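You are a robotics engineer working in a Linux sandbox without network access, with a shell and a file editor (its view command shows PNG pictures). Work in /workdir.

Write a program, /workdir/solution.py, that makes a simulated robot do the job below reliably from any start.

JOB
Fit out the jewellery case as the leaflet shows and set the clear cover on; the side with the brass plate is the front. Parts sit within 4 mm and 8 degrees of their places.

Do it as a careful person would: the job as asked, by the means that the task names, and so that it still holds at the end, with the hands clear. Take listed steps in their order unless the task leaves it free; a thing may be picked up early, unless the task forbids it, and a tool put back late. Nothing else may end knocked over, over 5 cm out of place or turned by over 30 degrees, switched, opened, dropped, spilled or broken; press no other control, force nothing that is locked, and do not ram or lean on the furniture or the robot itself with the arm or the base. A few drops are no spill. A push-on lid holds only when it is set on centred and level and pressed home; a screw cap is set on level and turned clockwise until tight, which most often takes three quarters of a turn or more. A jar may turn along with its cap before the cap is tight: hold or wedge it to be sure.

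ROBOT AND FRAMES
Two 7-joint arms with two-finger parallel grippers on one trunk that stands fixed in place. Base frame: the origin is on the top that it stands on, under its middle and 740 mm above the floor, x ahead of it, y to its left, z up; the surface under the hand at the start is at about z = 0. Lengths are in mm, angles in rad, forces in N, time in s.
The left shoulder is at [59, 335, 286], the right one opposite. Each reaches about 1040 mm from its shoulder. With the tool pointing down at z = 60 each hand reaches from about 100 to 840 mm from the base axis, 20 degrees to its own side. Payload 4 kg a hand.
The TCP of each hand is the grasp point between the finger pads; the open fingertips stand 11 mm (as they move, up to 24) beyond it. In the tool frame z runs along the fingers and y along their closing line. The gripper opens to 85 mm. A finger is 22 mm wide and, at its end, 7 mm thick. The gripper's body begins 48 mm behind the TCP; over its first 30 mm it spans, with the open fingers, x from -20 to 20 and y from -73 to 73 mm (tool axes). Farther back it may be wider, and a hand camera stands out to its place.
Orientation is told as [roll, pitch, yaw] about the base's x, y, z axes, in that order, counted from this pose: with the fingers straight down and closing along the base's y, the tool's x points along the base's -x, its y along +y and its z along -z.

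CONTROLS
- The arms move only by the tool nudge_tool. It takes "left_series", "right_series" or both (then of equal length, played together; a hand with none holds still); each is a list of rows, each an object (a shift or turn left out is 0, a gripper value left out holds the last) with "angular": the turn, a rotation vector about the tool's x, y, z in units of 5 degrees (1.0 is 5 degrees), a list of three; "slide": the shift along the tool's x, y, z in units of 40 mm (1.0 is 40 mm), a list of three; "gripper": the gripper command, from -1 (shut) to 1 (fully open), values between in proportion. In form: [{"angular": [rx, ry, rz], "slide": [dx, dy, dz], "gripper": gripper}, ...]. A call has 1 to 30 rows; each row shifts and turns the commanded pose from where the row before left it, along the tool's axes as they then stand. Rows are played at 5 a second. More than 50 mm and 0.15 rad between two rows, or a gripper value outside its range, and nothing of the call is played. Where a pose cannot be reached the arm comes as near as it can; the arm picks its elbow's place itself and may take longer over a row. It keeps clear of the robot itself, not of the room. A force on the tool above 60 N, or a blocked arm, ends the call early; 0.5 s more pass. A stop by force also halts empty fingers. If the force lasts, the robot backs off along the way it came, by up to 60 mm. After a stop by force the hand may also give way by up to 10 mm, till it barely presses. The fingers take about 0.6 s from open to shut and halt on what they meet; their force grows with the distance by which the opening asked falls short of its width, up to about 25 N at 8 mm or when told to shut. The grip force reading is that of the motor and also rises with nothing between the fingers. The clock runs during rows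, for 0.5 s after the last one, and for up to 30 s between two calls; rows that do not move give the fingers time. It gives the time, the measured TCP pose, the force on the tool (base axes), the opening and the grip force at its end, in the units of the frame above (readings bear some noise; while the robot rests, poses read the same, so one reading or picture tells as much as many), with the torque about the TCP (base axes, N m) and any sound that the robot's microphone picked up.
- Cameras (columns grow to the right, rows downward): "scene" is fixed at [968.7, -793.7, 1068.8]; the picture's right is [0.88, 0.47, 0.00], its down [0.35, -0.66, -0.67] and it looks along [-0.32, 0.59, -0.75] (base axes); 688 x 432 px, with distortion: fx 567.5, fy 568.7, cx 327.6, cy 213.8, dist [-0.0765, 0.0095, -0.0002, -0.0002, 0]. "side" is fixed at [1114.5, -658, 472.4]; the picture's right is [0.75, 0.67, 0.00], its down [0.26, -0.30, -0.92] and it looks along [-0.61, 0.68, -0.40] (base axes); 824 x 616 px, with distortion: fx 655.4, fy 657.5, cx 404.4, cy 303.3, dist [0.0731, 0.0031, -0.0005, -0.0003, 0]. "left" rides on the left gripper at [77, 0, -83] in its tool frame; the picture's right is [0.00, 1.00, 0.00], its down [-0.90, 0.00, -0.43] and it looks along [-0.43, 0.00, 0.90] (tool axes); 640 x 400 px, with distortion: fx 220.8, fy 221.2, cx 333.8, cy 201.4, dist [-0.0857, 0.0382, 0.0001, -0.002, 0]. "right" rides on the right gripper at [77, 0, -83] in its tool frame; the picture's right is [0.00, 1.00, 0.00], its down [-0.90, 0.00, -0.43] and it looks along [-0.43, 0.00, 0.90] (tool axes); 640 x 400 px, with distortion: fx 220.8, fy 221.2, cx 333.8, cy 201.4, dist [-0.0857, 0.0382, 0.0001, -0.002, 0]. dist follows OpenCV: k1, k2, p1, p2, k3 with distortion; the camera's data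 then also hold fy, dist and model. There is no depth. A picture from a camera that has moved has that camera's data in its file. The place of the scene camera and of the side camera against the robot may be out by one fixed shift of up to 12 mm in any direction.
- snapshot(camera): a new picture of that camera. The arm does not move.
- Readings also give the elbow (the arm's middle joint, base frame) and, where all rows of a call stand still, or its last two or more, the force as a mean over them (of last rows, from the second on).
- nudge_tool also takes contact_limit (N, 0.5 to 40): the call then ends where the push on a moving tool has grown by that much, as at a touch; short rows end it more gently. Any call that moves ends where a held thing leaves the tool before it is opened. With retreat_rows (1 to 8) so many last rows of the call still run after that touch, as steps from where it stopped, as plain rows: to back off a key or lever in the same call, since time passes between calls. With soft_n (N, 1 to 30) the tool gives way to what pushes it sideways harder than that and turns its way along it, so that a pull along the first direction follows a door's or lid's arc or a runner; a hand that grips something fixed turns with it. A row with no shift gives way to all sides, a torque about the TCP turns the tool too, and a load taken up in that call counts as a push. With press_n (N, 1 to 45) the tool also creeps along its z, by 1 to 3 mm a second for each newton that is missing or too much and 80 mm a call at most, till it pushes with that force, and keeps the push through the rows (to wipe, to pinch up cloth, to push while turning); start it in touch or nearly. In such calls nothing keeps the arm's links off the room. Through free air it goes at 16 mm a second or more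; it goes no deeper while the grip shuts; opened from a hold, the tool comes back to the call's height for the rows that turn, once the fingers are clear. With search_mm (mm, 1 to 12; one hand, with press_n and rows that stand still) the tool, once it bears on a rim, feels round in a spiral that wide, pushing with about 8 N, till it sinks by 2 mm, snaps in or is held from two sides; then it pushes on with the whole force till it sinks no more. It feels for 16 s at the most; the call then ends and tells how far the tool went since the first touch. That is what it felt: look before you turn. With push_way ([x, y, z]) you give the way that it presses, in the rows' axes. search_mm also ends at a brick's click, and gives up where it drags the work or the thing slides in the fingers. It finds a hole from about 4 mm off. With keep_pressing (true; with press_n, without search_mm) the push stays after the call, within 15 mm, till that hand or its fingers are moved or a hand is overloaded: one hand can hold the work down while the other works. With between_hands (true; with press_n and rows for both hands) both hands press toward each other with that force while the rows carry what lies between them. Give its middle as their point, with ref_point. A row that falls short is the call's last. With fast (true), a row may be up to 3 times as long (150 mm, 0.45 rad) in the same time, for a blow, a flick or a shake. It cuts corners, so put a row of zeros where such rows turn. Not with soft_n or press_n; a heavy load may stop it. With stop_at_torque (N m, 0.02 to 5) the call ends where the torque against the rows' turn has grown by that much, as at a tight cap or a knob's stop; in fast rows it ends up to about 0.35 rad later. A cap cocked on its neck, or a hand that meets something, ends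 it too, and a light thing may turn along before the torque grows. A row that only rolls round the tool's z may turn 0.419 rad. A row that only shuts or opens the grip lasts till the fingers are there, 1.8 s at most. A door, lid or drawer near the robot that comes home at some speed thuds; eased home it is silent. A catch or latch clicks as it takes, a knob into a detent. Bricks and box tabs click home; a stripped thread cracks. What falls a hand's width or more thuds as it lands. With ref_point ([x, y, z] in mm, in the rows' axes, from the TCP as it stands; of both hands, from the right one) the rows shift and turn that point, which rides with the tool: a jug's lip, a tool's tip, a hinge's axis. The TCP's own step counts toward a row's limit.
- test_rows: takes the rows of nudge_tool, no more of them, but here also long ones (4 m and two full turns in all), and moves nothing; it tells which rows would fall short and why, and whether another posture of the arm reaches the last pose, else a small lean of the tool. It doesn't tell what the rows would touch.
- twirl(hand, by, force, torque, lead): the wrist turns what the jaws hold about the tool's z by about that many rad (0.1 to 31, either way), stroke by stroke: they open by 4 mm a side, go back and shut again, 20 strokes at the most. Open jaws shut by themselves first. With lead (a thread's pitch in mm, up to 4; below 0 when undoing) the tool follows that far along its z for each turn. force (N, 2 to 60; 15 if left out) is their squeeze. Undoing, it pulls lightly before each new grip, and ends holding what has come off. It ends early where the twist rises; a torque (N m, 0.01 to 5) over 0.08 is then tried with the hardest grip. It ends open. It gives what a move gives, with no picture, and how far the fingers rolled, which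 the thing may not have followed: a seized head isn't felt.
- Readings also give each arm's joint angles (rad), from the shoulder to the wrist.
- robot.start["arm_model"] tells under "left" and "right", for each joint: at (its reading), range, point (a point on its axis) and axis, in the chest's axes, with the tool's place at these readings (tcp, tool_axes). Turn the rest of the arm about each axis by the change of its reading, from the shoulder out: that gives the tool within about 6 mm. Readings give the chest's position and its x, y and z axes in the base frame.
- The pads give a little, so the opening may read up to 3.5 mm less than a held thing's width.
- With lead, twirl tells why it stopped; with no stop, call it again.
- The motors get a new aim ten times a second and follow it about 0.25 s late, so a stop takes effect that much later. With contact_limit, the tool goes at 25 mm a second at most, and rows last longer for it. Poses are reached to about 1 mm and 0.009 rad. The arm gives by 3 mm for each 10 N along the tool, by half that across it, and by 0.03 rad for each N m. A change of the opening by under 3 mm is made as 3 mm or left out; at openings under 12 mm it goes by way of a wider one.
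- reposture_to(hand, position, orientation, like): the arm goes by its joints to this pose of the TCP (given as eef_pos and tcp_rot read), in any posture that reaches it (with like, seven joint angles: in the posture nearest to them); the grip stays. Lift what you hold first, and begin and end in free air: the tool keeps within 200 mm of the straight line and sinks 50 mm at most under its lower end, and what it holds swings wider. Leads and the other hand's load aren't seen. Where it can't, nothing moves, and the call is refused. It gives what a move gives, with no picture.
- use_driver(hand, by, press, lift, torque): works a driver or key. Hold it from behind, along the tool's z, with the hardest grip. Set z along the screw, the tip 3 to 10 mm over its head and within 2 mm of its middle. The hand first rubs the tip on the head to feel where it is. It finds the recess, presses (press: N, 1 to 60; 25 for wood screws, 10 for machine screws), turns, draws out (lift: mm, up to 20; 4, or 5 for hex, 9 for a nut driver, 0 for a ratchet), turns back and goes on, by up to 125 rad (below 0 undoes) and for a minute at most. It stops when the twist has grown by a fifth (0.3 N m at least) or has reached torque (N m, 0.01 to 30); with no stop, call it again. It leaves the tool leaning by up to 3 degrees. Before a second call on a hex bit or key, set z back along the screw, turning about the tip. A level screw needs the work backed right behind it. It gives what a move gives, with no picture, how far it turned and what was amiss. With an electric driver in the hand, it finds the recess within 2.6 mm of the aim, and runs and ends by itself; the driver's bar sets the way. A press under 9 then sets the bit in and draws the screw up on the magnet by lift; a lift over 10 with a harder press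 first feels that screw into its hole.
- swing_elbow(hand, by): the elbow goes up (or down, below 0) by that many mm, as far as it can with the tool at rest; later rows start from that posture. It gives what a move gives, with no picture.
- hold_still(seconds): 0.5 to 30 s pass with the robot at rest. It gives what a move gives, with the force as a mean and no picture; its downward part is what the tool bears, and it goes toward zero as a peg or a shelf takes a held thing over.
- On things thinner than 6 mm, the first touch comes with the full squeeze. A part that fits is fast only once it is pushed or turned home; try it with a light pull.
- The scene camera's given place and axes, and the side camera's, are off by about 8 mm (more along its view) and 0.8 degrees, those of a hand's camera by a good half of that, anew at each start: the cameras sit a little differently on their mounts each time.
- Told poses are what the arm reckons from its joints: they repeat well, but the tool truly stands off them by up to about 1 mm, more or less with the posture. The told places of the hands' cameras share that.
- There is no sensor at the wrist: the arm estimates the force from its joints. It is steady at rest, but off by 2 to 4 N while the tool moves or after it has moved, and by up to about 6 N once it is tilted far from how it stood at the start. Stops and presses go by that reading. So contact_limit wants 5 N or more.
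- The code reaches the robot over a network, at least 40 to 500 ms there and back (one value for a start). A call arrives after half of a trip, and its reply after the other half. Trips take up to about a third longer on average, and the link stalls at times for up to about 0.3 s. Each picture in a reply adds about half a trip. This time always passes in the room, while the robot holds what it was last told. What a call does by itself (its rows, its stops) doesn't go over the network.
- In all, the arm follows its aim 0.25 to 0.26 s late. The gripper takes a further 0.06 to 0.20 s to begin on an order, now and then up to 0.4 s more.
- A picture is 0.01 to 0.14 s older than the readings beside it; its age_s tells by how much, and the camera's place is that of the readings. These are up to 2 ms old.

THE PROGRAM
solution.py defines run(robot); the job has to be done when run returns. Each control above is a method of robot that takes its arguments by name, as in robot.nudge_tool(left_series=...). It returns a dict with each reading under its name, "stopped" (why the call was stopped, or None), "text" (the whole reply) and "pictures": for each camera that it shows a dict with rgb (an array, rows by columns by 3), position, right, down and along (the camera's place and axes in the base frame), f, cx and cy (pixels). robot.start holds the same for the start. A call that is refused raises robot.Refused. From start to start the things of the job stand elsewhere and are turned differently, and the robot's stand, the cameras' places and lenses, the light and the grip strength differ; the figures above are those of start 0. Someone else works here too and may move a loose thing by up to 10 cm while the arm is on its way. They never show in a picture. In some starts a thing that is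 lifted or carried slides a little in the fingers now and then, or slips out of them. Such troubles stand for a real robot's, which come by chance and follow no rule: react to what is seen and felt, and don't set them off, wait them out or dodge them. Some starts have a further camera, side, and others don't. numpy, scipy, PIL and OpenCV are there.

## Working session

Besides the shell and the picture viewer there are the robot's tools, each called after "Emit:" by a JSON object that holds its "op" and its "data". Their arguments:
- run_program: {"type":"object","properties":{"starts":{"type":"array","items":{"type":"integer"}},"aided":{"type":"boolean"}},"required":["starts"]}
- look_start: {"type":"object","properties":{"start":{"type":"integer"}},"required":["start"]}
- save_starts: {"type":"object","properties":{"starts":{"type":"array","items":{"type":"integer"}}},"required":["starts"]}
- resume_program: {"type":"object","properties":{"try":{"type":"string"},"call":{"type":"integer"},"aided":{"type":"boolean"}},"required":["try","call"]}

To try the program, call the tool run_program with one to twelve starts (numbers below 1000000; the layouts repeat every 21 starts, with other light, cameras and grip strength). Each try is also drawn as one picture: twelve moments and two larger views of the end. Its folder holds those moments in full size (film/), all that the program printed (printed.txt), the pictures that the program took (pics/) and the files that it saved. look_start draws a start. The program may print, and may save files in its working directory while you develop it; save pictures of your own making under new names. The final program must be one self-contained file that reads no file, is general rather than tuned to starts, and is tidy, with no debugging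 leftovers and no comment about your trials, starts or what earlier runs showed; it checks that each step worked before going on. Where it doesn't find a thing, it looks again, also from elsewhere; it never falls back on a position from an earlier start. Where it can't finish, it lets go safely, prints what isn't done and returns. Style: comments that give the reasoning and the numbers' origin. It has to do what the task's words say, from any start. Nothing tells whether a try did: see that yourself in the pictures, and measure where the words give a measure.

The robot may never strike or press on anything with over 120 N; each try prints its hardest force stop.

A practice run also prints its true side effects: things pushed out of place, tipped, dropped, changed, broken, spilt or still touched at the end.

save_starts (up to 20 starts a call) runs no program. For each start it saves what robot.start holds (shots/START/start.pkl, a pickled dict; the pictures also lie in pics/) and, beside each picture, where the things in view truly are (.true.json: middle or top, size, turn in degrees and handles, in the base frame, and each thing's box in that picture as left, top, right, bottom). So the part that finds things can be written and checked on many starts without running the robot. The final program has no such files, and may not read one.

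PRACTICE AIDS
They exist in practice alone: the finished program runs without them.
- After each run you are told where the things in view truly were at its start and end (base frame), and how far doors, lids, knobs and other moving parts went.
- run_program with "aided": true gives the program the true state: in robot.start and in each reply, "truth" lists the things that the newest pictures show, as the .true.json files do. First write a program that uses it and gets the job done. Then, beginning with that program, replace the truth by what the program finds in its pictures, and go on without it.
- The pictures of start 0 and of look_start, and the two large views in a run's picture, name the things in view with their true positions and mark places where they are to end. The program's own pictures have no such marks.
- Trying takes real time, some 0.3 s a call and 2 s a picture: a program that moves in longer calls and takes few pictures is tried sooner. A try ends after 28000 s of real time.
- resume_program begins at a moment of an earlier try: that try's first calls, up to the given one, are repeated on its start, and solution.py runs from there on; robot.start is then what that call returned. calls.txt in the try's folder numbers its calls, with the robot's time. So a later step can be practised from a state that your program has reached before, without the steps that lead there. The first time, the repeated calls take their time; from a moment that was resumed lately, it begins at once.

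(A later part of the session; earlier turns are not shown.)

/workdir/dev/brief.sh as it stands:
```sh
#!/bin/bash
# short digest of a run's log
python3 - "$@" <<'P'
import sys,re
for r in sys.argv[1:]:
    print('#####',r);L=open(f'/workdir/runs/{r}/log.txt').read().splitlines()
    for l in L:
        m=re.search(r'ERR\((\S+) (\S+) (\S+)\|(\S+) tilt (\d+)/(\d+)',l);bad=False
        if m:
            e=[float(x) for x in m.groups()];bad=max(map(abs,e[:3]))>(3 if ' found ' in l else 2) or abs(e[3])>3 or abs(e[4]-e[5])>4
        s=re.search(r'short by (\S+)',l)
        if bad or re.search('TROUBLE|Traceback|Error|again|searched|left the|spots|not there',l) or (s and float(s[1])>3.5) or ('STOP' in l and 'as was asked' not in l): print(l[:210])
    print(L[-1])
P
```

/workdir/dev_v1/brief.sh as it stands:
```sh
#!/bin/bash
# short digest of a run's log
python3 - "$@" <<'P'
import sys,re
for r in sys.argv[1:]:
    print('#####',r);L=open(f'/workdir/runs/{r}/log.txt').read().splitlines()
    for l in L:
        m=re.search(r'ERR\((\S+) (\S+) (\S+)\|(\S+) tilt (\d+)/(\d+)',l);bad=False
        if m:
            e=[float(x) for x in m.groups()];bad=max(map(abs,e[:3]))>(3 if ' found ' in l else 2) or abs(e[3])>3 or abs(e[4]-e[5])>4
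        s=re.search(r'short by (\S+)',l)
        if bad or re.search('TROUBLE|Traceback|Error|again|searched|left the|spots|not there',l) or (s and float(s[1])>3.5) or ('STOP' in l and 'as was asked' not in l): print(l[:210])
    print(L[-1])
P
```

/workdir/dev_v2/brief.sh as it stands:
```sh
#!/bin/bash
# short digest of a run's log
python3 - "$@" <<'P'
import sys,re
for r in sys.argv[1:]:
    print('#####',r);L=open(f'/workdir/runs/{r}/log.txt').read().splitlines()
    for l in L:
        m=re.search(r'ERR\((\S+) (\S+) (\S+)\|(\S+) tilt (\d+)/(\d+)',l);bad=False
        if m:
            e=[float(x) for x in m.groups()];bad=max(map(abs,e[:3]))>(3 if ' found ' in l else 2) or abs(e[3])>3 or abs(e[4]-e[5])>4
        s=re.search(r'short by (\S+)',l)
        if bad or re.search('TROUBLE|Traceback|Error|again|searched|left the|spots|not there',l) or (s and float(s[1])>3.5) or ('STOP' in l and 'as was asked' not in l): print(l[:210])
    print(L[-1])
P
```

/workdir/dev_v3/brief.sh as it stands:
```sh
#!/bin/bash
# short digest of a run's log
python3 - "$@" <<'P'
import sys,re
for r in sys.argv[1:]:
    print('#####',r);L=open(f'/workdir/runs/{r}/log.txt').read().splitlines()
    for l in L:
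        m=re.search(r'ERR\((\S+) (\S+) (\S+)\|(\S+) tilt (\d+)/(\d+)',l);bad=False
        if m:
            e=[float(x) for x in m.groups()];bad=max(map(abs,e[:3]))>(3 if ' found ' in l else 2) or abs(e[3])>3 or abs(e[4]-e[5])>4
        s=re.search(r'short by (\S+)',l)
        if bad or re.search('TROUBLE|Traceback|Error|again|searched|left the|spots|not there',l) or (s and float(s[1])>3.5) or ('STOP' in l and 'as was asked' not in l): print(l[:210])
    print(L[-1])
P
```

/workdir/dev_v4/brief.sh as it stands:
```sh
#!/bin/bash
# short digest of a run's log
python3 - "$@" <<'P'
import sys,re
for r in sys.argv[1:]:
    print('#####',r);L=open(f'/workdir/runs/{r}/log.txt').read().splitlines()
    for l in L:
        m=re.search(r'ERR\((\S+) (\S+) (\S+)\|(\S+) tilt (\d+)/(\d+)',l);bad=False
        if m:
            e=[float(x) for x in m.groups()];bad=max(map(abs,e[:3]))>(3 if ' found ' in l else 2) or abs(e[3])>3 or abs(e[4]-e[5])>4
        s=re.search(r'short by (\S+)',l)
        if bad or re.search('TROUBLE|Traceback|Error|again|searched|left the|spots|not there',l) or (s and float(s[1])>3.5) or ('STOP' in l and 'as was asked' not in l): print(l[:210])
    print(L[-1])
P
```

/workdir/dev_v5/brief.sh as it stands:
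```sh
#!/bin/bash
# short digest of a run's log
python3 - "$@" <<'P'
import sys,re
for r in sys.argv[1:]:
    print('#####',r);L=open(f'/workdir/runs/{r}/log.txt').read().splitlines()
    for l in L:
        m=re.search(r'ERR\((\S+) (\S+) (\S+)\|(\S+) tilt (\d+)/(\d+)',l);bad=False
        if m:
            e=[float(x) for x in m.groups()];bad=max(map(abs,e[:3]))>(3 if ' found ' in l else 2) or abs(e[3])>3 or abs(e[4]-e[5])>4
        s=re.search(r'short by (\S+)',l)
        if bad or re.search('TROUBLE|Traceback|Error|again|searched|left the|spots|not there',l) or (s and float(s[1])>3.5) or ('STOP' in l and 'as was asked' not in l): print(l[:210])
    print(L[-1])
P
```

Emit:
{"op": "run_program", "data": {"starts": [28,3,61,59,12,60,65,27], "aided": true}}

```text
start 28: the program did not end by itself; ended at 533 s after 383 calls; force stops 0; side effects: none; picture: runs/024_start28/film.png
truly, at the start (base frame, mm): jewellery case middle [583.0, 185.0, 19.0], turned -89.0 degrees; long divider middle [445.0, 465.0, 18.0], turned 90.0 degrees; short divider middle [595.0, 380.0, 18.0], turned 180.0 degrees; short divider middle [595.0, 430.0, 18.0], turned 180.0 degrees; short divider middle [595.0, 480.0, 18.0], turned 180.0 degrees; ring roll middle [606.0, -180.0, 25.0], turned 6.0 degrees; ring roll middle [743.0, -189.0, 15.0], turned -99.0 degrees; ring roll middle [593.0, 8.0, 25.0], turned 87.0 degrees; ring roll middle [675.0, -35.0, 25.0], turned 106.0 degrees; watch pillow middle [683.0, 562.0, 25.0], turned 100.0 degrees; watch pillow middle [550.0, 550.0, 25.0], turned 90.0 degrees; ring cone middle [595.0, -85.0, 30.0], turned 180.0 degrees; case cover middle [482.0, -85.0, 47.0], turned 90.0 degrees; divider rack middle [550.0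, 465.0, 8.0], turned 90.0 degrees; purple t-shirt middle [375.0, -344.0, 40.0], its own corners (two of the hem, then the upper outer ends) [[379.0, -264.0, 6.0], [398.0, -339.0, 5.0], [277.0, -360.0, 5.0], [448.0, -284.0, 7.0]], the middle of its top edge [323.0, -434.0, 5.0], 17% lying open; returns basket middle [365.0, -335.0, 43.0], turned 180.0 degrees
truly, at the end (base frame, mm): jewellery case middle [585.0, 184.0, 19.0], turned -89.0 degrees; long divider middle [585.0, 184.0, 24.0], turned -89.0 degrees; short divider middle [585.0, 235.0, 24.0], turned -179.0 degrees; short divider middle [585.0, 183.0, 24.0], turned -180.0 degrees; short divider middle [586.0, 133.0, 24.0], turned -180.0 degrees; ring roll middle [536.0, 107.0, 31.0], turned -90.0 degrees; ring roll middle [644.0, -156.0, 21.0], turned 0.0 degrees; ring roll middle [535.0, 209.0, 31.0], turned 90.0 degrees; ring roll middle [567.0, 209.0, 31.0], turned 91.0 degrees; watch pillow middle [684.0, 561.0, 25.0], turned 100.0 degrees; watch pillow middle [551.0, 549.0, 25.0], turned 90.0 degrees; ring cone middle [595.0, -85.0, 30.0], turned 180.0 degrees; case cover middle [482.0, -85.0, 47.0], turned 90.0 degrees; blue jeans middle [369.0, 714.0, 40.0], its own corners (two of the hem, then the upper outer ends) [[500.0, 738.0, 45.0], [394.0, 814.0, 29.0], [290.0, 814.0, 6.0], [343.0, 716.0, 10.0]], the middle of its top edge [285.0, 729.0, 5.0], 22% lying open; purple t-shirt middle [375.0, -344.0, 40.0], its own corners (two of the hem, then the upper outer ends) [[379.0, -264.0, 6.0], [398.0, -339.0, 5.0], [277.0, -360.0, 5.0], [448.0, -284.0, 7.0]], the middle of its top edge [323.0, -434.0, 5.0], 17% lying open; orders basket middle [365.0, 715.0, 43.0], turned 180.0 degrees

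start 3: the program ran to its end; ended at 1042 s after 610 calls; force stops 0; side effects: none; picture: runs/024_start3/film.png
truly, at the start (base frame, mm): jewellery case middle [544.0, 178.0, 19.0], turned -84.0 degrees; long divider middle [445.0, 465.0, 18.0], turned 90.0 degrees; short divider middle [595.0, 380.0, 18.0], turned 180.0 degrees; short divider middle [595.0, 430.0, 18.0], turned 180.0 degrees; short divider middle [595.0, 480.0, 18.0], turned 180.0 degrees; ring roll middle [605.0, -183.0, 25.0], turned -82.0 degrees; ring roll middle [734.0, -128.0, 15.0], turned 72.0 degrees; ring roll middle [681.0, -48.0, 25.0], turned -97.0 degrees; ring roll middle [678.0, 24.0, 25.0], turned -75.0 degrees; watch pillow middle [630.0, 533.0, 25.0], turned -56.0 degrees; watch pillow middle [550.0, 550.0, 25.0], turned 90.0 degrees; ring cone middle [595.0, -85.0, 30.0], turned 180.0 degrees; case cover middle [482.0, -85.0, 47.0], turned 90.0 degrees; cover board middle [550.0, -85.0, 3.0], turned 90.0 degrees; divider rack middle [550.0, 465.0, 8.0], turned 90.0 degrees; case leaflet middle [284.0, 238.0, 133.0], turned 91.0 degrees
truly, at the end (base frame, mm): jewellery case middle [545.0, 178.0, 19.0], turned -84.0 degrees; long divider middle [545.0, 179.0, 24.0], turned -84.0 degrees; short divider middle [539.0, 229.0, 24.0], turned -174.0 degrees; short divider middle [545.0, 178.0, 24.0], turned -174.0 degrees; short divider middle [551.0, 128.0, 24.0], turned -174.0 degrees; ring roll middle [493.0, 198.0, 31.0], turned -84.0 degrees; ring roll middle [536.0, 101.0, 31.0], turned 97.0 degrees; ring roll middle [504.0, 97.0, 31.0], turned -84.0 degrees; ring roll middle [524.0, 202.0, 31.0], turned -84.0 degrees; watch pillow middle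 [571.0, 257.0, 31.0], turned -84.0 degrees; watch pillow middle [582.0, 156.0, 31.0], turned 96.0 degrees; ring cone middle [502.0, 251.0, 36.0], turned -84.0 degrees; case cover middle [544.0, 178.0, 53.0], turned 96.0 degrees; blue jeans middle [369.0, 714.0, 40.0], its own corners (two of the hem, then the upper outer ends) [[500.0, 738.0, 45.0], [394.0, 814.0, 29.0], [290.0, 814.0, 6.0], [343.0, 716.0, 10.0]], the middle of its top edge [285.0, 729.0, 5.0], 22% lying open; orders basket middle [365.0, 715.0, 43.0], turned 180.0 degrees; purple t-shirt middle [375.0, -344.0, 40.0], its own corners (two of the hem, then the upper outer ends) [[379.0, -264.0, 6.0], [398.0, -339.0, 5.0], [277.0, -360.0, 5.0], [448.0, -284.0, 7.0]], the middle of its top edge [323.0, -434.0, 5.0], 17% lying open
truly, parts that move: pink card box right back ear turns from 90 (shut) to 0 (open) degrees: 0 at the start, 0 to 0 on the way, 0 at the end; pink card box right side turns from 90 (shut) to 0 (open) degrees: 0 at the start, 0 to 0 on the way, 0 at the end; pink card box right front ear turns from 90 (shut) to 0 (open) degrees: -0 at the start, -0 to -0 on the way, -0 at the end
The case is fitted out and covered.

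start 61: the program ran to its end; ended at 819 s after 574 calls; force stops 0; side effects: none; picture: runs/024_start61/film.png
truly, at the start (base frame, mm): jewellery case middle [496.0, -9.0, 19.0], turned 85.0 degrees; long divider middle [445.0, 265.0, 18.0], turned 90.0 degrees; short divider middle [595.0, 180.0, 18.0], turned 180.0 degrees; short divider middle [595.0, 230.0, 18.0], turned 180.0 degrees; short divider middle [595.0, 280.0, 18.0], turned 180.0 degrees; ring roll middle [642.0, -394.0, 25.0], turned -167.0 degrees; ring roll middle [665.0, -302.0, 25.0], turned 98.0 degrees; ring roll middle [688.0, -237.0, 25.0], turned -53.0 degrees; ring roll middle [660.0, -148.0, 23.0], turned 46.0 degrees; watch pillow middle [650.0, 350.0, 25.0], turned 90.0 degrees; watch pillow middle [550.0, 350.0, 25.0], turned 90.0 degrees; ring cone middle [595.0, -285.0, 30.0], turned 180.0 degrees; case cover middle [482.0, -285.0, 47.0], turned 90.0 degrees; case leaflet middle [272.0, -45.0, 133.0], turned 87.0 degrees; divider rack middle [550.0, 265.0, 8.0], turned 90.0 degrees; cover board middle [550.0, -285.0, 3.0], turned 90.0 degrees
truly, at the end (base frame, mm): jewellery case middle [496.0, -17.0, 19.0], turned 86.0 degrees; long divider middle [496.0, -17.0, 24.0], turned -94.0 degrees; short divider middle [499.0, 34.0, 24.0], turned 176.0 degrees; short divider middle [492.0, -67.0, 24.0], turned 176.0 degrees; short divider middle [496.0, -17.0, 24.0], turned 176.0 degrees; ring roll middle [550.0, 57.0, 31.0], turned -94.0 degrees; ring roll middle [544.0, -45.0, 31.0], turned 86.0 degrees; ring roll middle [512.0, -44.0, 31.0], turned -94.0 degrees; ring roll middle [519.0, 59.0, 31.0], turned 86.0 degrees; watch pillow middle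 [457.0, -91.0, 31.0], turned 86.0 degrees; watch pillow middle [465.0, 10.0, 31.0], turned 86.0 degrees; ring cone middle [523.0, -94.0, 36.0], turned -94.0 degrees; case cover middle [496.0, -18.0, 53.0], turned 86.0 degrees; purple t-shirt middle [375.0, -544.0, 40.0], its own corners (two of the hem, then the upper outer ends) [[379.0, -464.0, 6.0], [398.0, -539.0, 5.0], [277.0, -560.0, 5.0], [448.0, -484.0, 7.0]], the middle of its top edge [323.0, -634.0, 5.0], 17% lying open; blue jeans middle [369.0, 514.0, 40.0], its own corners (two of the hem, then the upper outer ends) [[500.0, 538.0, 45.0], [394.0, 614.0, 29.0], [290.0, 614.0, 6.0], [343.0, 516.0, 10.0]], the middle of its top edge [285.0, 529.0, 5.0], 22% lying open; returns basket middle [365.0, -535.0, 43.0], turned 180.0 degrees
The case is fitted out and covered.

start 59: the program ran to its end; ended at 855 s after 601 calls; force stops 0; side effects: none; picture: runs/024_start59/film.png
truly, at the start (base frame, mm): jewellery case middle [549.0, 205.0, 19.0], turned 92.0 degrees; long divider middle [445.0, 465.0, 18.0], turned 90.0 degrees; short divider middle [595.0, 380.0, 18.0], turned 180.0 degrees; short divider middle [595.0, 430.0, 18.0], turned 180.0 degrees; short divider middle [595.0, 480.0, 18.0], turned 180.0 degrees; ring roll middle [705.0, -176.0, 24.0], turned 38.0 degrees; ring roll middle [600.0, -175.0, 25.0], turned 32.0 degrees; ring roll middle [660.0, -54.0, 25.0], turned 90.0 degrees; ring roll middle [650.0, 53.0, 22.0], turned -160.0 degrees; watch pillow middle [677.0, 562.0, 25.0], turned 28.0 degrees; watch pillow middle [504.0, 559.0, 25.0], turned 74.0 degrees; ring cone middle [595.0, -85.0, 30.0], turned 180.0 degrees; case cover middle [482.0,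 -85.0, 47.0], turned 90.0 degrees; cover board middle [550.0, -85.0, 3.0], turned 90.0 degrees; divider rack middle [550.0, 465.0, 8.0], turned 90.0 degrees; case leaflet middle [279.0, 213.0, 133.0], turned 89.0 degrees
truly, at the end (base frame, mm): jewellery case middle [551.0, 204.0, 19.0], turned 91.0 degrees; long divider middle [551.0, 204.0, 24.0], turned -89.0 degrees; short divider middle [551.0, 204.0, 24.0], turned -179.0 degrees; short divider middle [552.0, 153.0, 24.0], turned -179.0 degrees; short divider middle [550.0, 255.0, 24.0], turned -179.0 degrees; ring roll middle [568.0, 282.0, 31.0], turned 91.0 degrees; ring roll middle [599.0, 282.0, 31.0], turned 91.0 degrees; ring roll middle [569.0, 180.0, 31.0], turned 91.0 degrees; ring roll middle [601.0, 180.0, 31.0], turned -89.0 degrees; watch pillow middle [521.0, 128.0, 31.0], turned 91.0 degrees; watch pillow middle [519.0, 229.0, 31.0], turned 91.0 degrees; ring cone middle [587.0, 128.0, 36.0], turned -88.0 degrees; case cover middle [551.0, 204.0, 53.0], turned 91.0 degrees; blue jeans middle [369.0, 714.0, 40.0], its own corners (two of the hem, then the upper outer ends) [[500.0, 738.0, 45.0], [394.0, 814.0, 29.0], [290.0, 814.0, 6.0], [343.0, 716.0, 10.0]], the middle of its top edge [285.0, 729.0, 5.0], 22% lying open; purple t-shirt middle [375.0, -344.0, 40.0], its own corners (two of the hem, then the upper outer ends) [[379.0, -264.0, 6.0], [398.0, -339.0, 5.0], [277.0, -360.0, 5.0], [448.0, -284.0, 7.0]], the middle of its top edge [323.0, -434.0, 5.0], 17% lying open; orders basket middle [365.0, 715.0, 43.0], turned 180.0 degrees
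the left arm was stopped in row 2 (left hand): the held thing left the tool
The case is fitted out and covered.

start 12: the program ran to its end; ended at 1601 s after 902 calls; force stops 0; side effects: none; picture: runs/024_start12/film.png
truly, at the start (base frame, mm): jewellery case middle [533.0, 205.0, 19.0], turned 13.0 degrees; long divider middle [443.0, 456.0, 18.0], turned 90.0 degrees; short divider middle [593.0, 371.0, 18.0], turned 180.0 degrees; short divider middle [593.0, 421.0, 18.0], turned 180.0 degrees; short divider middle [593.0, 471.0, 18.0], turned 180.0 degrees; ring roll middle [660.0, -178.0, 25.0], turned 90.0 degrees; ring roll middle [660.0, -116.0, 25.0], turned 180.0 degrees; ring roll middle [599.0, 15.0, 25.0], turned 132.0 degrees; ring roll middle [742.0, 13.0, 15.0], turned -90.0 degrees; watch pillow middle [693.0, 548.0, 25.0], turned -156.0 degrees; watch pillow middle [561.0, 553.0, 25.0], turned -124.0 degrees; ring cone middle [595.0, -85.0, 30.0], turned 180.0 degrees; case cover middle [482.0, -85.0, 47.0], turned 90.0 degrees; divider rack middle [548.0, 456.0, 8.0], turned 90.0 degrees; case leaflet middle [272.0, 217.0, 133.0], turned 91.0 degrees; cover board middle [550.0, -85.0, 3.0], turned 90.0 degrees
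truly, at the end (base frame, mm): jewellery case middle [529.0, 201.0, 19.0], turned 13.0 degrees; long divider middle [529.0, 201.0, 24.0], turned 13.0 degrees; short divider middle [529.0, 201.0, 24.0], turned 103.0 degrees; short divider middle [480.0, 189.0, 24.0], turned 103.0 degrees; short divider middle [578.0, 212.0, 24.0], turned 103.0 degrees; ring roll middle [516.0, 147.0, 31.0], turned -167.0 degrees; ring roll middle [615.0, 170.0, 31.0], turned -166.0 degrees; ring roll middle [508.0, 177.0, 31.0], turned 13.0 degrees; ring roll middle [608.0, 200.0, 31.0], turned 14.0 degrees; watch pillow middle [545.0, 239.0, 31.0], turned -167.0 degrees; watch pillow middle [447.0, 215.0, 31.0], turned -167.0 degrees; ring cone middle [462.0, 151.0, 36.0], turned -167.0 degrees; case cover middle [528.0, 201.0, 53.0], turned -167.0 degrees; blue jeans middle [369.0, 714.0, 40.0], its own corners (two of the hem, then the upper outer ends) [[500.0, 738.0, 45.0], [394.0, 814.0, 29.0], [290.0, 814.0, 6.0], [343.0, 716.0, 10.0]], the middle of its top edge [285.0, 729.0, 5.0], 22% lying open; purple t-shirt middle [375.0, -344.0, 40.0], its own corners (two of the hem, then the upper outer ends) [[379.0, -264.0, 6.0], [398.0, -339.0, 5.0], [277.0, -360.0, 5.0], [448.0, -284.0, 7.0]], the middle of its top edge [323.0, -434.0, 5.0], 17% lying open; orders basket middle [365.0, 715.0, 43.0], turned 180.0 degrees
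the short divider did not go in
the left arm was stopped in row 7 (left hand): the held thing left the tool
the left arm was stopped in row 1 (left hand): the held thing left the tool
the cover did not go in
The case is fitted out and covered.

start 60: the program ran to its end; ended at 729 s after 528 calls; force stops 0; side effects: none; picture: runs/024_start60/film.png
truly, at the start (base frame, mm): jewellery case middle [472.0, -50.0, 19.0], turned 89.0 degrees; long divider middle [345.0, 215.0, 18.0], turned 90.0 degrees; short divider middle [495.0, 130.0, 18.0], turned 180.0 degrees; short divider middle [495.0, 180.0, 18.0], turned 180.0 degrees; short divider middle [495.0, 230.0, 18.0], turned 180.0 degrees; ring roll middle [587.0, -421.0, 25.0], turned 90.0 degrees; ring roll middle [525.0, -324.0, 25.0], turned 62.0 degrees; ring roll middle [586.0, -297.0, 25.0], turned 90.0 degrees; ring roll middle [540.0, -225.0, 25.0], turned -135.0 degrees; watch pillow middle [550.0, 300.0, 25.0], turned 90.0 degrees; watch pillow middle [402.0, 284.0, 25.0], turned -138.0 degrees; ring cone middle [526.0, -394.0, 30.0], turned 1.0 degrees; case cover middle [408.0, -329.0, 47.0], turned 90.0 degrees; divider rack middle [450.0, 215.0, 8.0], turned 90.0 degrees; cover board middle [476.0, -329.0, 3.0], turned 90.0 degrees; case leaflet middle [167.0, 13.0, 133.0], turned 89.0 degrees
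truly, at the end (base frame, mm): jewellery case middle [475.0, -55.0, 19.0], turned 90.0 degrees; long divider middle [475.0, -55.0, 24.0], turned 90.0 degrees; short divider middle [475.0, -4.0, 24.0], turned 179.0 degrees; short divider middle [475.0, -106.0, 24.0], turned 180.0 degrees; short divider middle [475.0, -55.0, 24.0], turned 180.0 degrees; ring roll middle [494.0, -80.0, 31.0], turned 90.0 degrees; ring roll middle [525.0, 22.0, 31.0], turned 90.0 degrees; ring roll middle [524.0, -80.0, 31.0], turned 90.0 degrees; ring roll middle [493.0, 22.0, 31.0], turned -90.0 degrees; watch pillow middle [442.0, -131.0, 31.0], turned 90.0 degrees; watch pillow middle [442.0, -30.0, 31.0], turned -91.0 degrees; ring cone middle [509.0, -131.0, 36.0], turned 90.0 degrees; case cover middle [476.0, -54.0, 53.0], turned 90.0 degrees; purple t-shirt middle [275.0, -594.0, 40.0], its own corners (two of the hem, then the upper outer ends) [[279.0, -514.0, 6.0], [298.0, -589.0, 5.0], [176.0, -610.0, 5.0], [348.0, -534.0, 7.0]], the middle of its top edge [223.0, -684.0, 5.0], 17% lying open; blue jeans middle [269.0, 464.0, 40.0], its own corners (two of the hem, then the upper outer ends) [[400.0, 488.0, 45.0], [294.0, 564.0, 29.0], [190.0, 564.0, 6.0], [243.0, 466.0, 10.0]], the middle of its top edge [185.0, 479.0, 5.0], 22% lying open; returns basket middle [265.0, -585.0, 43.0], turned 180.0 degrees
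The case is fitted out and covered.

start 65: the program ran to its end; ended at 836 s after 601 calls; force stops 0; side effects: none; picture: runs/024_start65/film.png
truly, at the start (base frame, mm): jewellery case middle [530.0, 7.0, 19.0], turned -179.0 degrees; long divider middle [344.0, 251.0, 18.0], turned 89.0 degrees; short divider middle [492.0, 163.0, 18.0], turned 179.0 degrees; short divider middle [493.0, 213.0, 18.0], turned 179.0 degrees; short divider middle [494.0, 263.0, 18.0], turned 179.0 degrees; ring roll middle [515.0, -391.0, 25.0], turned -163.0 degrees; ring roll middle [607.0, -348.0, 23.0], turned -160.0 degrees; ring roll middle [560.0, -254.0, 25.0], turned 90.0 degrees; ring roll middle [541.0, -170.0, 25.0], turned -119.0 degrees; watch pillow middle [533.0, 319.0, 25.0], turned 38.0 degrees; watch pillow middle [451.0, 334.0, 25.0], turned 89.0 degrees; ring cone middle [495.0, -285.0, 30.0], turned 180.0 degrees; case cover middle [382.0, -285.0, 47.0], turned 90.0 degrees; cover board middle [450.0, -285.0, 3.0], turned 90.0 degrees; divider rack middle [449.0, 249.0, 8.0], turned 89.0 degrees; case leaflet middle [177.0, 18.0, 133.0], turned 92.0 degrees
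truly, at the end (base frame, mm): jewellery case middle [537.0, 9.0, 19.0], turned -178.0 degrees; long divider middle [537.0, 9.0, 24.0], turned 2.0 degrees; short divider middle [587.0, 11.0, 24.0], turned 91.0 degrees; short divider middle [486.0, 8.0, 24.0], turned 92.0 degrees; short divider middle [537.0, 9.0, 24.0], turned 92.0 degrees; ring roll middle [459.0, 56.0, 31.0], turned 1.0 degrees; ring roll middle [459.0, 25.0, 31.0], turned 1.0 degrees; ring roll middle [561.0, 59.0, 31.0], turned -178.0 degrees; ring roll middle [561.0, 28.0, 31.0], turned 2.0 degrees; watch pillow middle [613.0, -23.0, 31.0], turned 1.0 degrees; watch pillow middle [513.0, -25.0, 31.0], turned 2.0 degrees; ring cone middle [612.0, 45.0, 36.0], turned -178.0 degrees; case cover middle [536.0, 9.0, 53.0], turned -179.0 degrees; purple t-shirt middle [275.0, -544.0, 40.0], its own corners (two of the hem, then the upper outer ends) [[279.0, -464.0, 6.0], [298.0, -539.0, 5.0], [177.0, -560.0, 5.0], [348.0, -484.0, 7.0]], the middle of its top edge [223.0, -634.0, 5.0], 17% lying open; blue jeans middle [269.0, 514.0, 40.0], its own corners (two of the hem, then the upper outer ends) [[400.0, 538.0, 45.0], [294.0, 614.0, 29.0], [190.0, 614.0, 6.0], [243.0, 516.0, 10.0]], the middle of its top edge [185.0, 529.0, 5.0], 22% lying open; returns basket middle [265.0, -535.0, 43.0], turned 180.0 degrees
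the short divider did not go in
The case is fitted out and covered.

start 27: the program ran to its end; ended at 1113 s after 585 calls; force stops 0; side effects: none; picture: runs/024_start27/film.png
truly, at the start (base frame, mm): jewellery case middle [510.0, -65.0, 19.0], turned 87.0 degrees; long divider middle [395.0, 215.0, 18.0], turned 90.0 degrees; short divider middle [545.0, 130.0, 18.0], turned 180.0 degrees; short divider middle [545.0, 180.0, 18.0], turned 180.0 degrees; short divider middle [545.0, 230.0, 18.0], turned 180.0 degrees; ring roll middle [562.0, -427.0, 25.0], turned 88.0 degrees; ring roll middle [610.0, -366.0, 25.0], turned 180.0 degrees; ring roll middle [646.0, -197.0, 22.0], turned -94.0 degrees; ring roll middle [539.0, -229.0, 25.0], turned 89.0 degrees; watch pillow middle [660.0, 350.0, 22.0], turned 83.0 degrees; watch pillow middle [575.0, 297.0, 25.0], turned -114.0 degrees; ring cone middle [545.0, -335.0, 30.0], turned 180.0 degrees; case cover middle [432.0, -335.0, 47.0], turned 90.0 degrees; divider rack middle [500.0, 215.0, 8.0], turned 90.0 degrees; cover board middle [500.0, -335.0, 3.0], turned 90.0 degrees; case leaflet middle [220.0, -39.0, 133.0], turned 89.0 degrees
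truly, at the end (base frame, mm): jewellery case middle [513.0, -64.0, 19.0], turned 87.0 degrees; long divider middle [513.0, -64.0, 24.0], turned 87.0 degrees; short divider middle [516.0, -14.0, 24.0], turned 177.0 degrees; short divider middle [511.0, -116.0, 24.0], turned 177.0 degrees; short divider middle [513.0, -64.0, 24.0], turned 177.0 degrees; ring roll middle [561.0, -92.0, 31.0], turned 87.0 degrees; ring roll middle [566.0, 10.0, 31.0], turned -93.0 degrees; ring roll middle [535.0, 12.0, 31.0], turned -93.0 degrees; ring roll middle [530.0, -92.0, 31.0], turned 87.0 degrees; watch pillow middle [481.0, -36.0, 31.0], turned 87.0 degrees; watch pillow middle [477.0, -140.0, 31.0], turned -92.0 degrees; ring cone middle [542.0, -143.0, 36.0], turned -93.0 degrees; case cover middle [513.0, -65.0, 53.0], turned 87.0 degrees; purple t-shirt middle [325.0, -594.0, 40.0], its own corners (two of the hem, then the upper outer ends) [[329.0, -514.0, 6.0], [348.0, -589.0, 5.0], [226.0, -610.0, 5.0], [398.0, -534.0, 7.0]], the middle of its top edge [273.0, -684.0, 5.0], 17% lying open; blue jeans middle [319.0, 464.0, 40.0], its own corners (two of the hem, then the upper outer ends) [[450.0, 488.0, 45.0], [344.0, 564.0, 29.0], [240.0, 564.0, 6.0], [293.0, 466.0, 10.0]], the middle of its top edge [235.0, 479.0, 5.0], 22% lying open; returns basket middle [315.0, -585.0, 43.0], turned 180.0 degrees
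truly, parts that move: pink card box right back ear turns from 90 (shut) to 0 (open) degrees: 0 at the start, 0 to 0 on the way, 0 at the end; pink card box right lid wing turns from 90 (shut) to 0 (open) degrees: 0 at the start, 0 to 0 on the way, 0 at the end; pink card box right front ear turns from 90 (shut) to 0 (open) degrees: -0 at the start, -0 to -0 on the way, -0 at the end; pink card box right side turns from 90 (shut) to 0 (open) degrees: 0 at the start, 0 to 0 on the way, 0 at the end
the right arm was stopped in row 3 (right hand): the held thing left the tool
The case is fitted out and covered.
```

```bash
cd /workdir; ls runs/024_start28 | grep -v "^s[0-9]"; tail -5 runs/024_start28/printed.txt; tail -8 runs/024_start28/log.txt | cut -c1-330; tail -3 runs/024_start28/calls.txt | cut -c1-200; dev/brief.sh 024_start{28,3,61,59,12,60,65,27} | cut -c1-170
```

```text
calls.txt
ck.pkl
film
film.png
log.txt
pics
printed.txt
solution.py
359 833s STOP stopped in row 15 (right hand): the force on the tool changed by as much as was asked <643.5 -156.0 46.7|179.8 0.0 90.0> 44.80 [0.  2.3 1.3] [ 403.2 -272.   523. ]
361 836s ==== 7 ring roll
373 850s inspect ring roll <643.0 -154.7 21.0|-90.0 -0.0 -0.1> 0.80 was <644.1 -155.8 20.9|-90.0 -0.1 0.0> ERR(-1 1 -0|-0 tilt 90/90)
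373 850s     pic s068 view 85
373 850s     pic s069 view 86
373 850s     pic s070 view 87
380 858s spots [[478. 470.] [646. -14.] [490. 436.] [608.  -8.] [496. 382.] [446. 486.] [656. -48.] [ 658. -100.] [482. 506.] [448. 450.]]
380 859s   plan 34.78 [[left <643.0 -154.7 21.0|-90.0 -0.0 -0.1> <643.1 -136.7 42.5|-180.0 -40.0 -90.1>] [left <478.0 470.0 24.4|0.0 0.0 0.0> <478.0 448.5 42.5|180.0 50.0 -90.0>] [left <478.0 470.0 24.4|0.0 0.0 0.0> <478.0 470.0 53.4|180.0 0.0 90.0>] [left <566.3 107.9 30.8|-0.2 -0.1 -89.6> <566.4 107.9 59.8|179.9 0.2 0.4>]]
381 528.8 s nudge_tool
382 531.5 s nudge_tool
383 533.4 s nudge_tool
##### 024_start28
70 203s found long divider <444.8 464.5 18.6|5.7 0.1 89.9> ERR(-0 -1 1|-0 tilt 6/0)
70 203s found short divider <596.3 377.7 19.7|-7.5 0.1 -0.3> ERR(1 -2 2|-0 tilt 7/0)
132 372s   inserted, short by 9.25 0.00 [0 0] [ 1.5  0.1 -0.5] 4.00
134 411s   searched, short by -0.55 0.00 [-3.5  1.4  3.7]
136 415s not there <2.1 0.6 1.3|-0.0 0.1 -0.0> <568.5 182.1 80.7|180.0 -0.1 0.6> [ 0.4  0.1 -0.7] [ 0.4  0.8  0.2  1.5 -0.1  0.9 -0.2]
348 811s spots [[476. 470.] [646. -12.] [ 644. -156.] [490. 436.] [608.  -8.] [ 606. -162.] [656. -46.] [ 656. -122.] [496. 392.] [446. 490.] [656. -86.] [444. 454.]]
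380 858s spots [[478. 470.] [646. -14.] [490. 436.] [608.  -8.] [496. 382.] [446. 486.] [656. -48.] [ 658. -100.] [482. 506.] [448. 450.]]
380 859s   plan 34.78 [[left <643.0 -154.7 21.0|-90.0 -0.0 -0.1> <643.1 -136.7 42.5|-180.0 -40.0 -90.1>] [left <478.0 470.0 24.4|0.0 0.0 0.0> <478.0 448.5 42.5|180.0 50.0
##### 024_start3
72 214s found long divider <443.7 464.4 18.8|6.6 0.4 90.0> ERR(-1 -1 1|-0 tilt 7/0)
72 214s found short divider <595.9 377.7 19.5|-8.3 0.1 -0.2> ERR(1 -2 1|-0 tilt 8/0)
72 214s found ring roll <734.2 -126.3 19.7|16.5 4.2 71.1> ERR(0 2 5|-1 tilt 17/90)
134 401s   inserted, short by 10.06 0.00 [0 0] [-0.6 -0.3 -0.1] 3.90
136 432s   searched, short by -0.64 0.00 [2.6 3.8 2.9]
138 437s not there <-3.0 2.0 2.0|0.2 -0.3 0.1> <522.0 171.5 80.4|-179.8 0.2 6.3> [ 0.4  0.2 -0.5] [ 0.6  0.7  0.4  1.7 -0.4  0.8 -0.1]
263 712s not there <0.7 -2.7 -0.2|0.1 0.0 -0.4> <571.2 195.4 319.1|180.0 0.0 12.6> [-0.1  0.7 -1.5] [ 0.6  0.6  0.6  1.1 -0.3  1.5 -0.3]
270 725s not there <-1.8 1.9 0.6|-0.1 0.1 0.1> <676.4 20.9 97.2|179.9 -0.1 14.5> [0.2 0.2 1.3] [ 0.6  1.1  0.5  0.6 -0.5  1.4 -0.5]
306 807s not there <1.0 0.6 2.3|-0.3 0.1 0.1> <648.9 68.5 95.5|179.7 -0.1 -8.0> [ 2.3 -0.6 -1.4] [ 0.7  1.3  0.7  0.4 -0.6  1.6 -0.6]
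312 817s   again <680.8 -48.6 24.4|0.0 -0.0 -98.1> 0.64 ERR(-0 -1 -1|-1 tilt 0/0)
347 882s inspect ring roll <734.1 -128.0 13.3|37.4 1.2 71.5> 0.39 was <734.2 -126.3 19.7|16.5 4.2 71.1> ERR(0 -0 -2|-0 tilt 37/90)
347 885s   again <733.4 -127.7 15.0|90.0 0.0 71.6> 0.74 ERR(-1 0 0|-0 tilt 90/90)
354 897s spots [[476. 468.] [636. -22.] [490. 434.] [650. -56.] [604.  -6.] [494. 380.] [446. 488.] [444. 452.] [660. -90.] [484. 504.] [662.   2.]]
386 965s spots [[478. 468.] [492. 434.] [496. 380.] [446. 484.] [484. 504.] [660. -94.] [448. 448.]]
391 984s not there <-2.2 -1.7 0.8|-0.2 -0.2 -0.1> <638.4 -2.7 318.2|179.7 -39.8 -89.8> [ 0.  -0.9  0.5] [ 0.3  0.7  0.2  1.  -0.8  1.4  1.5]
433 1096s   inserted, short by 22.08 0.40 [0 0] [-0.7  0.7  1.7] 45.30
435 1105s   inserted, short by 22.18 0.40 [0 1] [-0.5  0.5  1.1] 45.30
437 1113s   inserted, short by 23.18 0.40 [1 0] [-1.1  0.2  0. ] 45.30
465 1189s inspect ring cone <588.0 -86.9 6.0|0.0 -0.0 9.9> 0.01 was <594.1 -85.1 6.0|0.0 -0.0 0.0> ERR(-27 63 -1|9 tilt 0/0)
465 1192s   again <615.2 -150.0 6.0|-0.0 0.0 0.7> 0.81 ERR(0 0 -1|-0 tilt 0/0)
499 1267s not there <1.7 0.7 1.8|0.1 -0.1 -0.3> <401.7 -540.7 318.2|-179.9 0.1 0.3> [ 0.3 -0.3  0.4] [ 0.3  0.3  1.1  1.6 -0.3  1.4  0.9]
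558 1373s not there <-0.8 -0.1 3.4|0.0 0.0 0.0> <581.5 156.0 90.1|179.5 0.0 6.4> [0.1 0.8 0.3] [ 0.3  0.8  0.   1.4 -0.   0.9 -0.4]
610 1475s end
##### 024_start61
69 186s found long divider <444.4 265.8 19.2|8.1 0.4 90.1> ERR(-1 1 1|0 tilt 8/0)
69 186s found short divider <596.1 231.6 19.1|6.3 0.2 -0.0> ERR(1 2 1|-0 tilt 6/0)
93 259s not there <0.1 -0.3 2.7|0.0 -0.1 0.0> <436.9 240.5 193.0|180.0 -0.1 89.9> [ 0.3 -1.  -2.4] [ 0.9  1.1 -0.8  0.4  0.7  1.7  0.4]
103 293s   passing [0.61] <-0.0 -3.0 0.0|0.0 -0.0 1.9> ERR(4 -2 0|2 tilt 30/30)
148 448s not there <0.2 0.4 5.8|-0.1 -0.0 0.1> <498.1 17.5 70.0|179.7 -0.3 84.9> [-1.5 -0.5 -1. ] [ 0.2  1.1 -1.   1.4  0.9  1.2  0.2]
184 509s   miss <-2.6 -0.3 11.9|0.0 -0.2 -0.1> ERR(3 -1 3|-0 tilt 0/3)
186 513s   miss <-0.5 0.1 0.4|-0.0 -0.2 -0.1> ERR(2 -1 3|-0 tilt 0/3)
286 716s   in hand 0.91 moved <0.0 0.5 0.0|0.0 -0.0 -1.0> ERR(-3 -0 -1|-1 tilt 0/0)
388 895s   again <658.5 -147.9 22.9|7.3 -7.7 -134.3> 0.75 ERR(-2 0 -0|-0 tilt 11/10)
401 919s   inserted, short by 28.16 0.40 [0 0] [-1.4 -0.7 -0.1] 45.20
552 1255s   inserted, short by 26.96 0.00 [0 0] [-1.4 -0.8 -3.7] 22.00
554 1260s   inserted, short by 23.66 0.00 [0 1] [-1.1 -0.1 -4.7] 22.00
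556 1264s   inserted, short by 26.16 0.00 [1 0] [-0.2 -1.7 -3.6] 22.00
574 1294s end
##### 024_start59
72 186s found short divider <595.6 378.5 19.5|-10.4 0.1 -0.2> ERR(1 -2 1|-0 tilt 10/0)
72 186s found ring roll <649.8 51.7 24.4|-0.0 -0.0 18.6> ERR(-0 -1 2|-1 tilt 0/12)
94 246s   miss <-0.0 1.1 12.0|0.0 -0.1 -0.0> ERR(-0 -1 4|-0 tilt 0/4)
96 249s   miss <0.2 0.4 0.0|-0.1 -0.1 0.0> ERR(0 -1 4|-0 tilt 0/4)
127 325s STOP stopped in row 2 (left hand): the held thing left the tool <575.7 379.2 93.5|179.9 0.2 0.0> 0.00 [ 0.1 -2.4 -1.4] [340.1 312.9 599. ]
127 325s TROUBLE the left arm was stopped in row 2 (left hand): the held thing left the tool
323 785s   inserted, short by 25.32 2.36 [0 0] [-1.6 -1.2  0.1] 44.80
394 918s spots [[476. 470.] [646. -14.] [ 624. -162.] [608.  -8.] [490. 436.] [ 652. -140.] [656. -48.] [496. 390.] [ 656. -104.] [444. 488.] [442. 452.] [500. 496.]]
408 946s not there <-2.0 0.2 1.7|0.5 0.1 0.2> <465.8 -363.7 318.3|-179.5 -3.3 9.8> [0.7 0.9 0.3] [ 0.4  0.2  0.6  1.6 -0.2  1.3  0.4]
433 993s   inserted, short by 28.02 0.40 [0 0] [ 2.2 -0.3 -0.9] 45.20
510 1191s not there <-0.2 -0.1 3.3|-0.0 0.0 -0.0> <520.6 128.5 89.2|180.0 0.3 2.1> [ 0.1 -0.8 -1.4] [ 0.4  0.7  0.1  1.6 -0.1  0.8 -0.4]
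601 1357s end
##### 024_start12
76 215s found long divider <440.5 456.4 18.9|8.1 0.2 89.8> ERR(-3 0 1|-0 tilt 8/0)
76 215s found ring roll <743.3 13.0 18.4|0.0 -0.0 91.2> ERR(1 0 3|1 tilt 0/90)
98 289s   miss <0.3 -0.5 0.8|0.2 -0.1 0.1> ERR(0 -1 3|0 tilt 0/3)
202 536s   miss <-0.3 -0.3 10.6|-0.1 0.1 0.1> ERR(-0 1 3|-1 tilt 0/4)
204 540s   miss <0.2 0.1 -0.1|-0.0 0.1 0.0> ERR(-1 0 3|-1 tilt 0/4)
205 547s   inserted, short by 22.83 0.00 [0 0] [-1.2  4.1  1.4] 3.80
208 554s TROUBLE the short divider did not go in
216 575s not there <2.4 -0.2 -1.4|-0.0 -0.3 0.2> <402.4 540.2 321.4|180.0 0.3 -0.2> [0.5 1.9 0.7] [-0.5  0.2  0.   1.6 -0.   1.4  0.6]
299 801s STOP stopped in row 7 (left hand): the held thing left the tool <566.5 70.1 126.3|179.9 0.0 -9.1> 0.00 [-0.1 -0.5  1.2] [331.9 216.1 585.9]
299 801s TROUBLE the left arm was stopped in row 7 (left hand): the held thing left the tool
332 874s found ring roll <743.2 12.9 18.4|-0.0 -0.0 89.6> ERR(1 -0 3|-0 tilt 0/90)
418 1088s inspect ring roll <740.7 12.2 18.4|0.0 -0.0 98.4> 0.32 was <743.2 12.9 18.4|-0.0 -0.0 89.6> ERR(-1 -1 3|8 tilt 0/90)
418 1091s   again <741.6 12.7 15.0|90.0 0.0 90.5> 0.85 ERR(-0 -0 0|1 tilt 90/90)
425 1107s spots [[472. 460.] [646. -16.] [486. 426.] [488. 492.] [610. -12.] [656. -50.] [492. 390.] [442. 480.] [440. 442.] [630. 526.] [ 600. -172.] [488. 528.]]
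431 1126s not there <2.4 -1.9 -0.2|0.1 0.2 -0.1> <739.4 14.6 81.1|-179.9 -10.2 0.6> [0.8 0.6 0.3] [ 0.5  1.3  0.3  0.4 -0.2  1.3 -0.4]
504 1285s spots [[474. 460.] [ 648. -156.] [490. 426.] [490. 494.] [ 612. -164.] [494. 376.] [ 658. -122.] [444. 480.] [442. 442.] [664. -86.] [488. 530.] [510. 456.]]
544 1356s STOP stopped in row 1 (left hand): the held thing left the tool <612.8 199.4 105.5|179.6 0.2 -77.1> 6.40 [-0.4  0.5  0.5] [374.1 331.8 566. ]
544 1356s TROUBLE the left arm was stopped in row 1 (left hand): the held thing left the tool
577 1441s found ring roll <598.7 237.8 34.4|-72.7 90.0 27.0> ERR(-0 1 -1|67 tilt 90/90)
586 1479s inspect ring roll <598.6 237.7 34.4|-24.0 90.0 78.4> 0.80 was <598.7 237.8 34.4|-72.7 90.0 27.0> ERR(-0 1 -1|-62 tilt 90/90)
593 1491s spots [[472. 458.] [644. -14.] [ 648. -158.] [488. 424.] [488. 490.] [608. -14.] [494. 388.] [656. -48.] [442. 478.] [ 612. -166.] [ 656. -122.] [656. -84.]]
600 1508s   in hand 0.64 moved <-0.4 0.3 -0.5|-0.2 -0.0 0.2> ERR(-1 0 -0|32 tilt 90/90)
634 1599s   inserted, short by 26.56 0.40 [0 0] [-1.3  0.6  0.5] 45.10
636 1606s   inserted, short by 29.96 0.40 [0 1] [-0.6  0.1  2.1] 45.10
638 1614s   inserted, short by 30.36 0.40 [1 0] [-1.   1.2  2.2] 45.10
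640 1622s   inserted, short by 29.46 0.40 [-1 0] [-0.1  1.1  3.1] 45.10
642 1629s   inserted, short by 29.46 0.40 [0 -1] [-1.1  2.7  3. ] 45.10
790 1958s   miss <0.0 0.1 11.7|-0.4 -0.2 -0.0> ERR(-0 0 1|-8 tilt 1/1)
792 1963s   miss <-0.3 1.1 -0.6|0.1 -0.0 -0.1> ERR(-0 1 1|-8 tilt 0/0)
793 1972s   inserted, short by 26.72 0.00 [0 0] [ 0.8  2.  -1.6] 21.80
795 1979s   inserted, short by 28.12 0.00 [0 1] [ 0.1 -0.7 -0.8] 21.80
797 1987s   inserted, short by 26.32 0.00 [1 0] [ 0.5  0.1 -0.8] 21.80
799 1995s   inserted, short by 26.22 0.00 [-1 0] [ 1.2  1.5 -1.1] 21.80
801 2001s   inserted, short by 28.12 0.00 [0 -1] [-0.5  3.1 -0.6] 21.80
803 2009s   inserted, short by 26.12 0.00 [1 1] [ 0.6  0.  -1.2] 21.80
805 2018s   inserted, short by 26.32 0.00 [-1 1] [ 1.1  0.4 -1.4] 21.80
807 2027s   inserted, short by 26.12 0.00 [1 -1] [-1.5  0.1 -1.1] 21.80
809 2033s   inserted, short by 26.32 0.00 [-1 -1] [-0.6 -0.4 -1.1] 21.80
812 2039s TROUBLE the cover did not go in
860 2125s   check 0.00 <1.6 0.1 -1.9|0.0 0.0 -0.0> ERR(50 287 4|-83 tilt 0/0)
902 2219s end
##### 024_start60
69 193s found short divider <494.1 231.7 20.1|5.9 0.2 0.0> ERR(-1 2 2|0 tilt 6/0)
69 193s found short divider <493.4 129.5 22.5|-6.1 0.1 -0.1> ERR(-2 -0 4|-0 tilt 6/0)
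229 573s   again <585.4 -295.9 24.4|-0.0 0.0 88.9> 0.66 ERR(-1 1 -1|-1 tilt 0/0)
301 720s   again <524.3 -322.0 25.5|-2.6 0.5 62.2> 0.67 ERR(-1 2 0|0 tilt 3/0)
349 825s   inserted, short by 27.36 0.40 [0 0] [-1.  -0.8  1.6] 45.20
351 830s   inserted, short by 26.56 0.40 [0 1] [-0.7 -0.2 -0.3] 45.20
353 836s   inserted, short by 22.26 0.40 [1 0] [-1.7 -0.1 -0.5] 45.20
355 842s   inserted, short by 26.56 0.40 [-1 0] [-1.3  0.7 -2.3] 45.20
357 846s   inserted, short by 27.96 0.40 [0 -1] [-0.6  0.   0.3] 45.20
359 851s   inserted, short by 22.96 0.40 [1 1] [-0.3  0.3  1.9] 45.20
437 997s not there <-0.2 0.4 3.5|-0.3 -0.1 0.0> <441.3 -124.2 90.0|179.9 0.3 -1.3> [ 1.2 -0.2  1.2] [ 1.1  0.9  0.5  1.2 -0.4  1.1 -0.6]
528 1219s end
##### 024_start65
76 199s found short divider <494.2 266.2 20.7|-10.0 -0.2 178.9> ERR(0 3 3|-0 tilt 10/0)
216 533s   inserted, short by 23.45 0.00 [0 0] [ 0.  -0.2 -0.7] 3.90
219 539s TROUBLE the short divider did not go in
303 764s   again <559.3 -254.4 24.4|-0.0 -0.0 90.5> 0.69 ERR(-1 -0 -1|0 tilt 0/0)
378 904s   again <513.8 -391.2 25.2|-1.7 -0.4 17.0> 0.70 ERR(-1 -0 0|0 tilt 2/0)
601 1373s end
##### 024_start27
66 184s not there <0.5 0.3 -2.6|-0.1 0.1 -0.0> <624.2 -70.6 132.6|179.9 -0.1 -2.6> [ 0.  -0.3  0.7] [ 0.6  1.1 -0.   0.5  0.   1.5 -0.6]
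67 186s not there <-1.0 -0.9 2.7|0.1 -0.1 -0.0> <622.7 -69.3 127.3|-179.9 0.1 -2.6> [ 0.9 -0.1  0.2] [ 0.6  1.1 -0.   0.6  0.   1.5 -0.6]
72 251s found short divider <545.2 232.3 18.4|5.7 0.3 -0.1> ERR(0 2 0|-0 tilt 6/0)
72 251s found short divider <545.5 129.4 17.2|-6.2 -0.1 -0.2> ERR(1 -1 -1|-0 tilt 6/0)
92 333s STOP stopped in row 3 (right hand): the held thing left the tool <397.1 239.2 131.2|179.8 0.0 89.8> 0.00 [-1.   2.3  2.4] [321. -63. 480.]
92 333s TROUBLE the right arm was stopped in row 3 (right hand): the held thing left the tool
188 639s   inserted, short by 9.85 0.00 [0 0] [-1.1  0.3  0.3] 3.90
190 686s   searched, short by -1.05 0.00 [-3.   2.   4.2]
192 692s not there <1.7 -0.3 2.1|-0.1 0.0 0.0> <494.0 -63.3 79.8|179.7 0.1 -2.5> [-0.3  1.1 -3. ] [ 0.7  0.9  0.   1.3 -0.   1.  -0.7]
360 1081s   again <610.1 -367.1 24.4|0.0 -0.0 0.6> 0.68 ERR(0 -1 -1|1 tilt 0/0)
409 1234s   inserted, short by 26.81 0.40 [0 0] [0.7 1.5 0.6] 45.10
411 1242s   inserted, short by 28.51 0.40 [0 1] [2.2 0.9 2. ] 45.10
413 1248s   inserted, short by 29.61 0.40 [1 0] [0.3 2.2 1.9] 45.10
415 1254s   inserted, short by 28.41 0.40 [-1 0] [0.2 1.7 1. ] 45.10
417 1259s   inserted, short by 28.91 0.40 [0 -1] [-0.7  1.   2.3] 45.10
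454 1326s   miss <-0.5 -0.0 12.1|0.3 0.3 -0.1> ERR(1 0 3|0 tilt 0/0)
456 1330s   miss <0.3 -0.4 0.5|0.1 0.0 -0.0> ERR(1 -1 4|0 tilt 0/0)
457 1336s   inserted, short by 3.66 0.00 [0 0] [1.3 0.8 1.1] 19.30
585 1632s end
```

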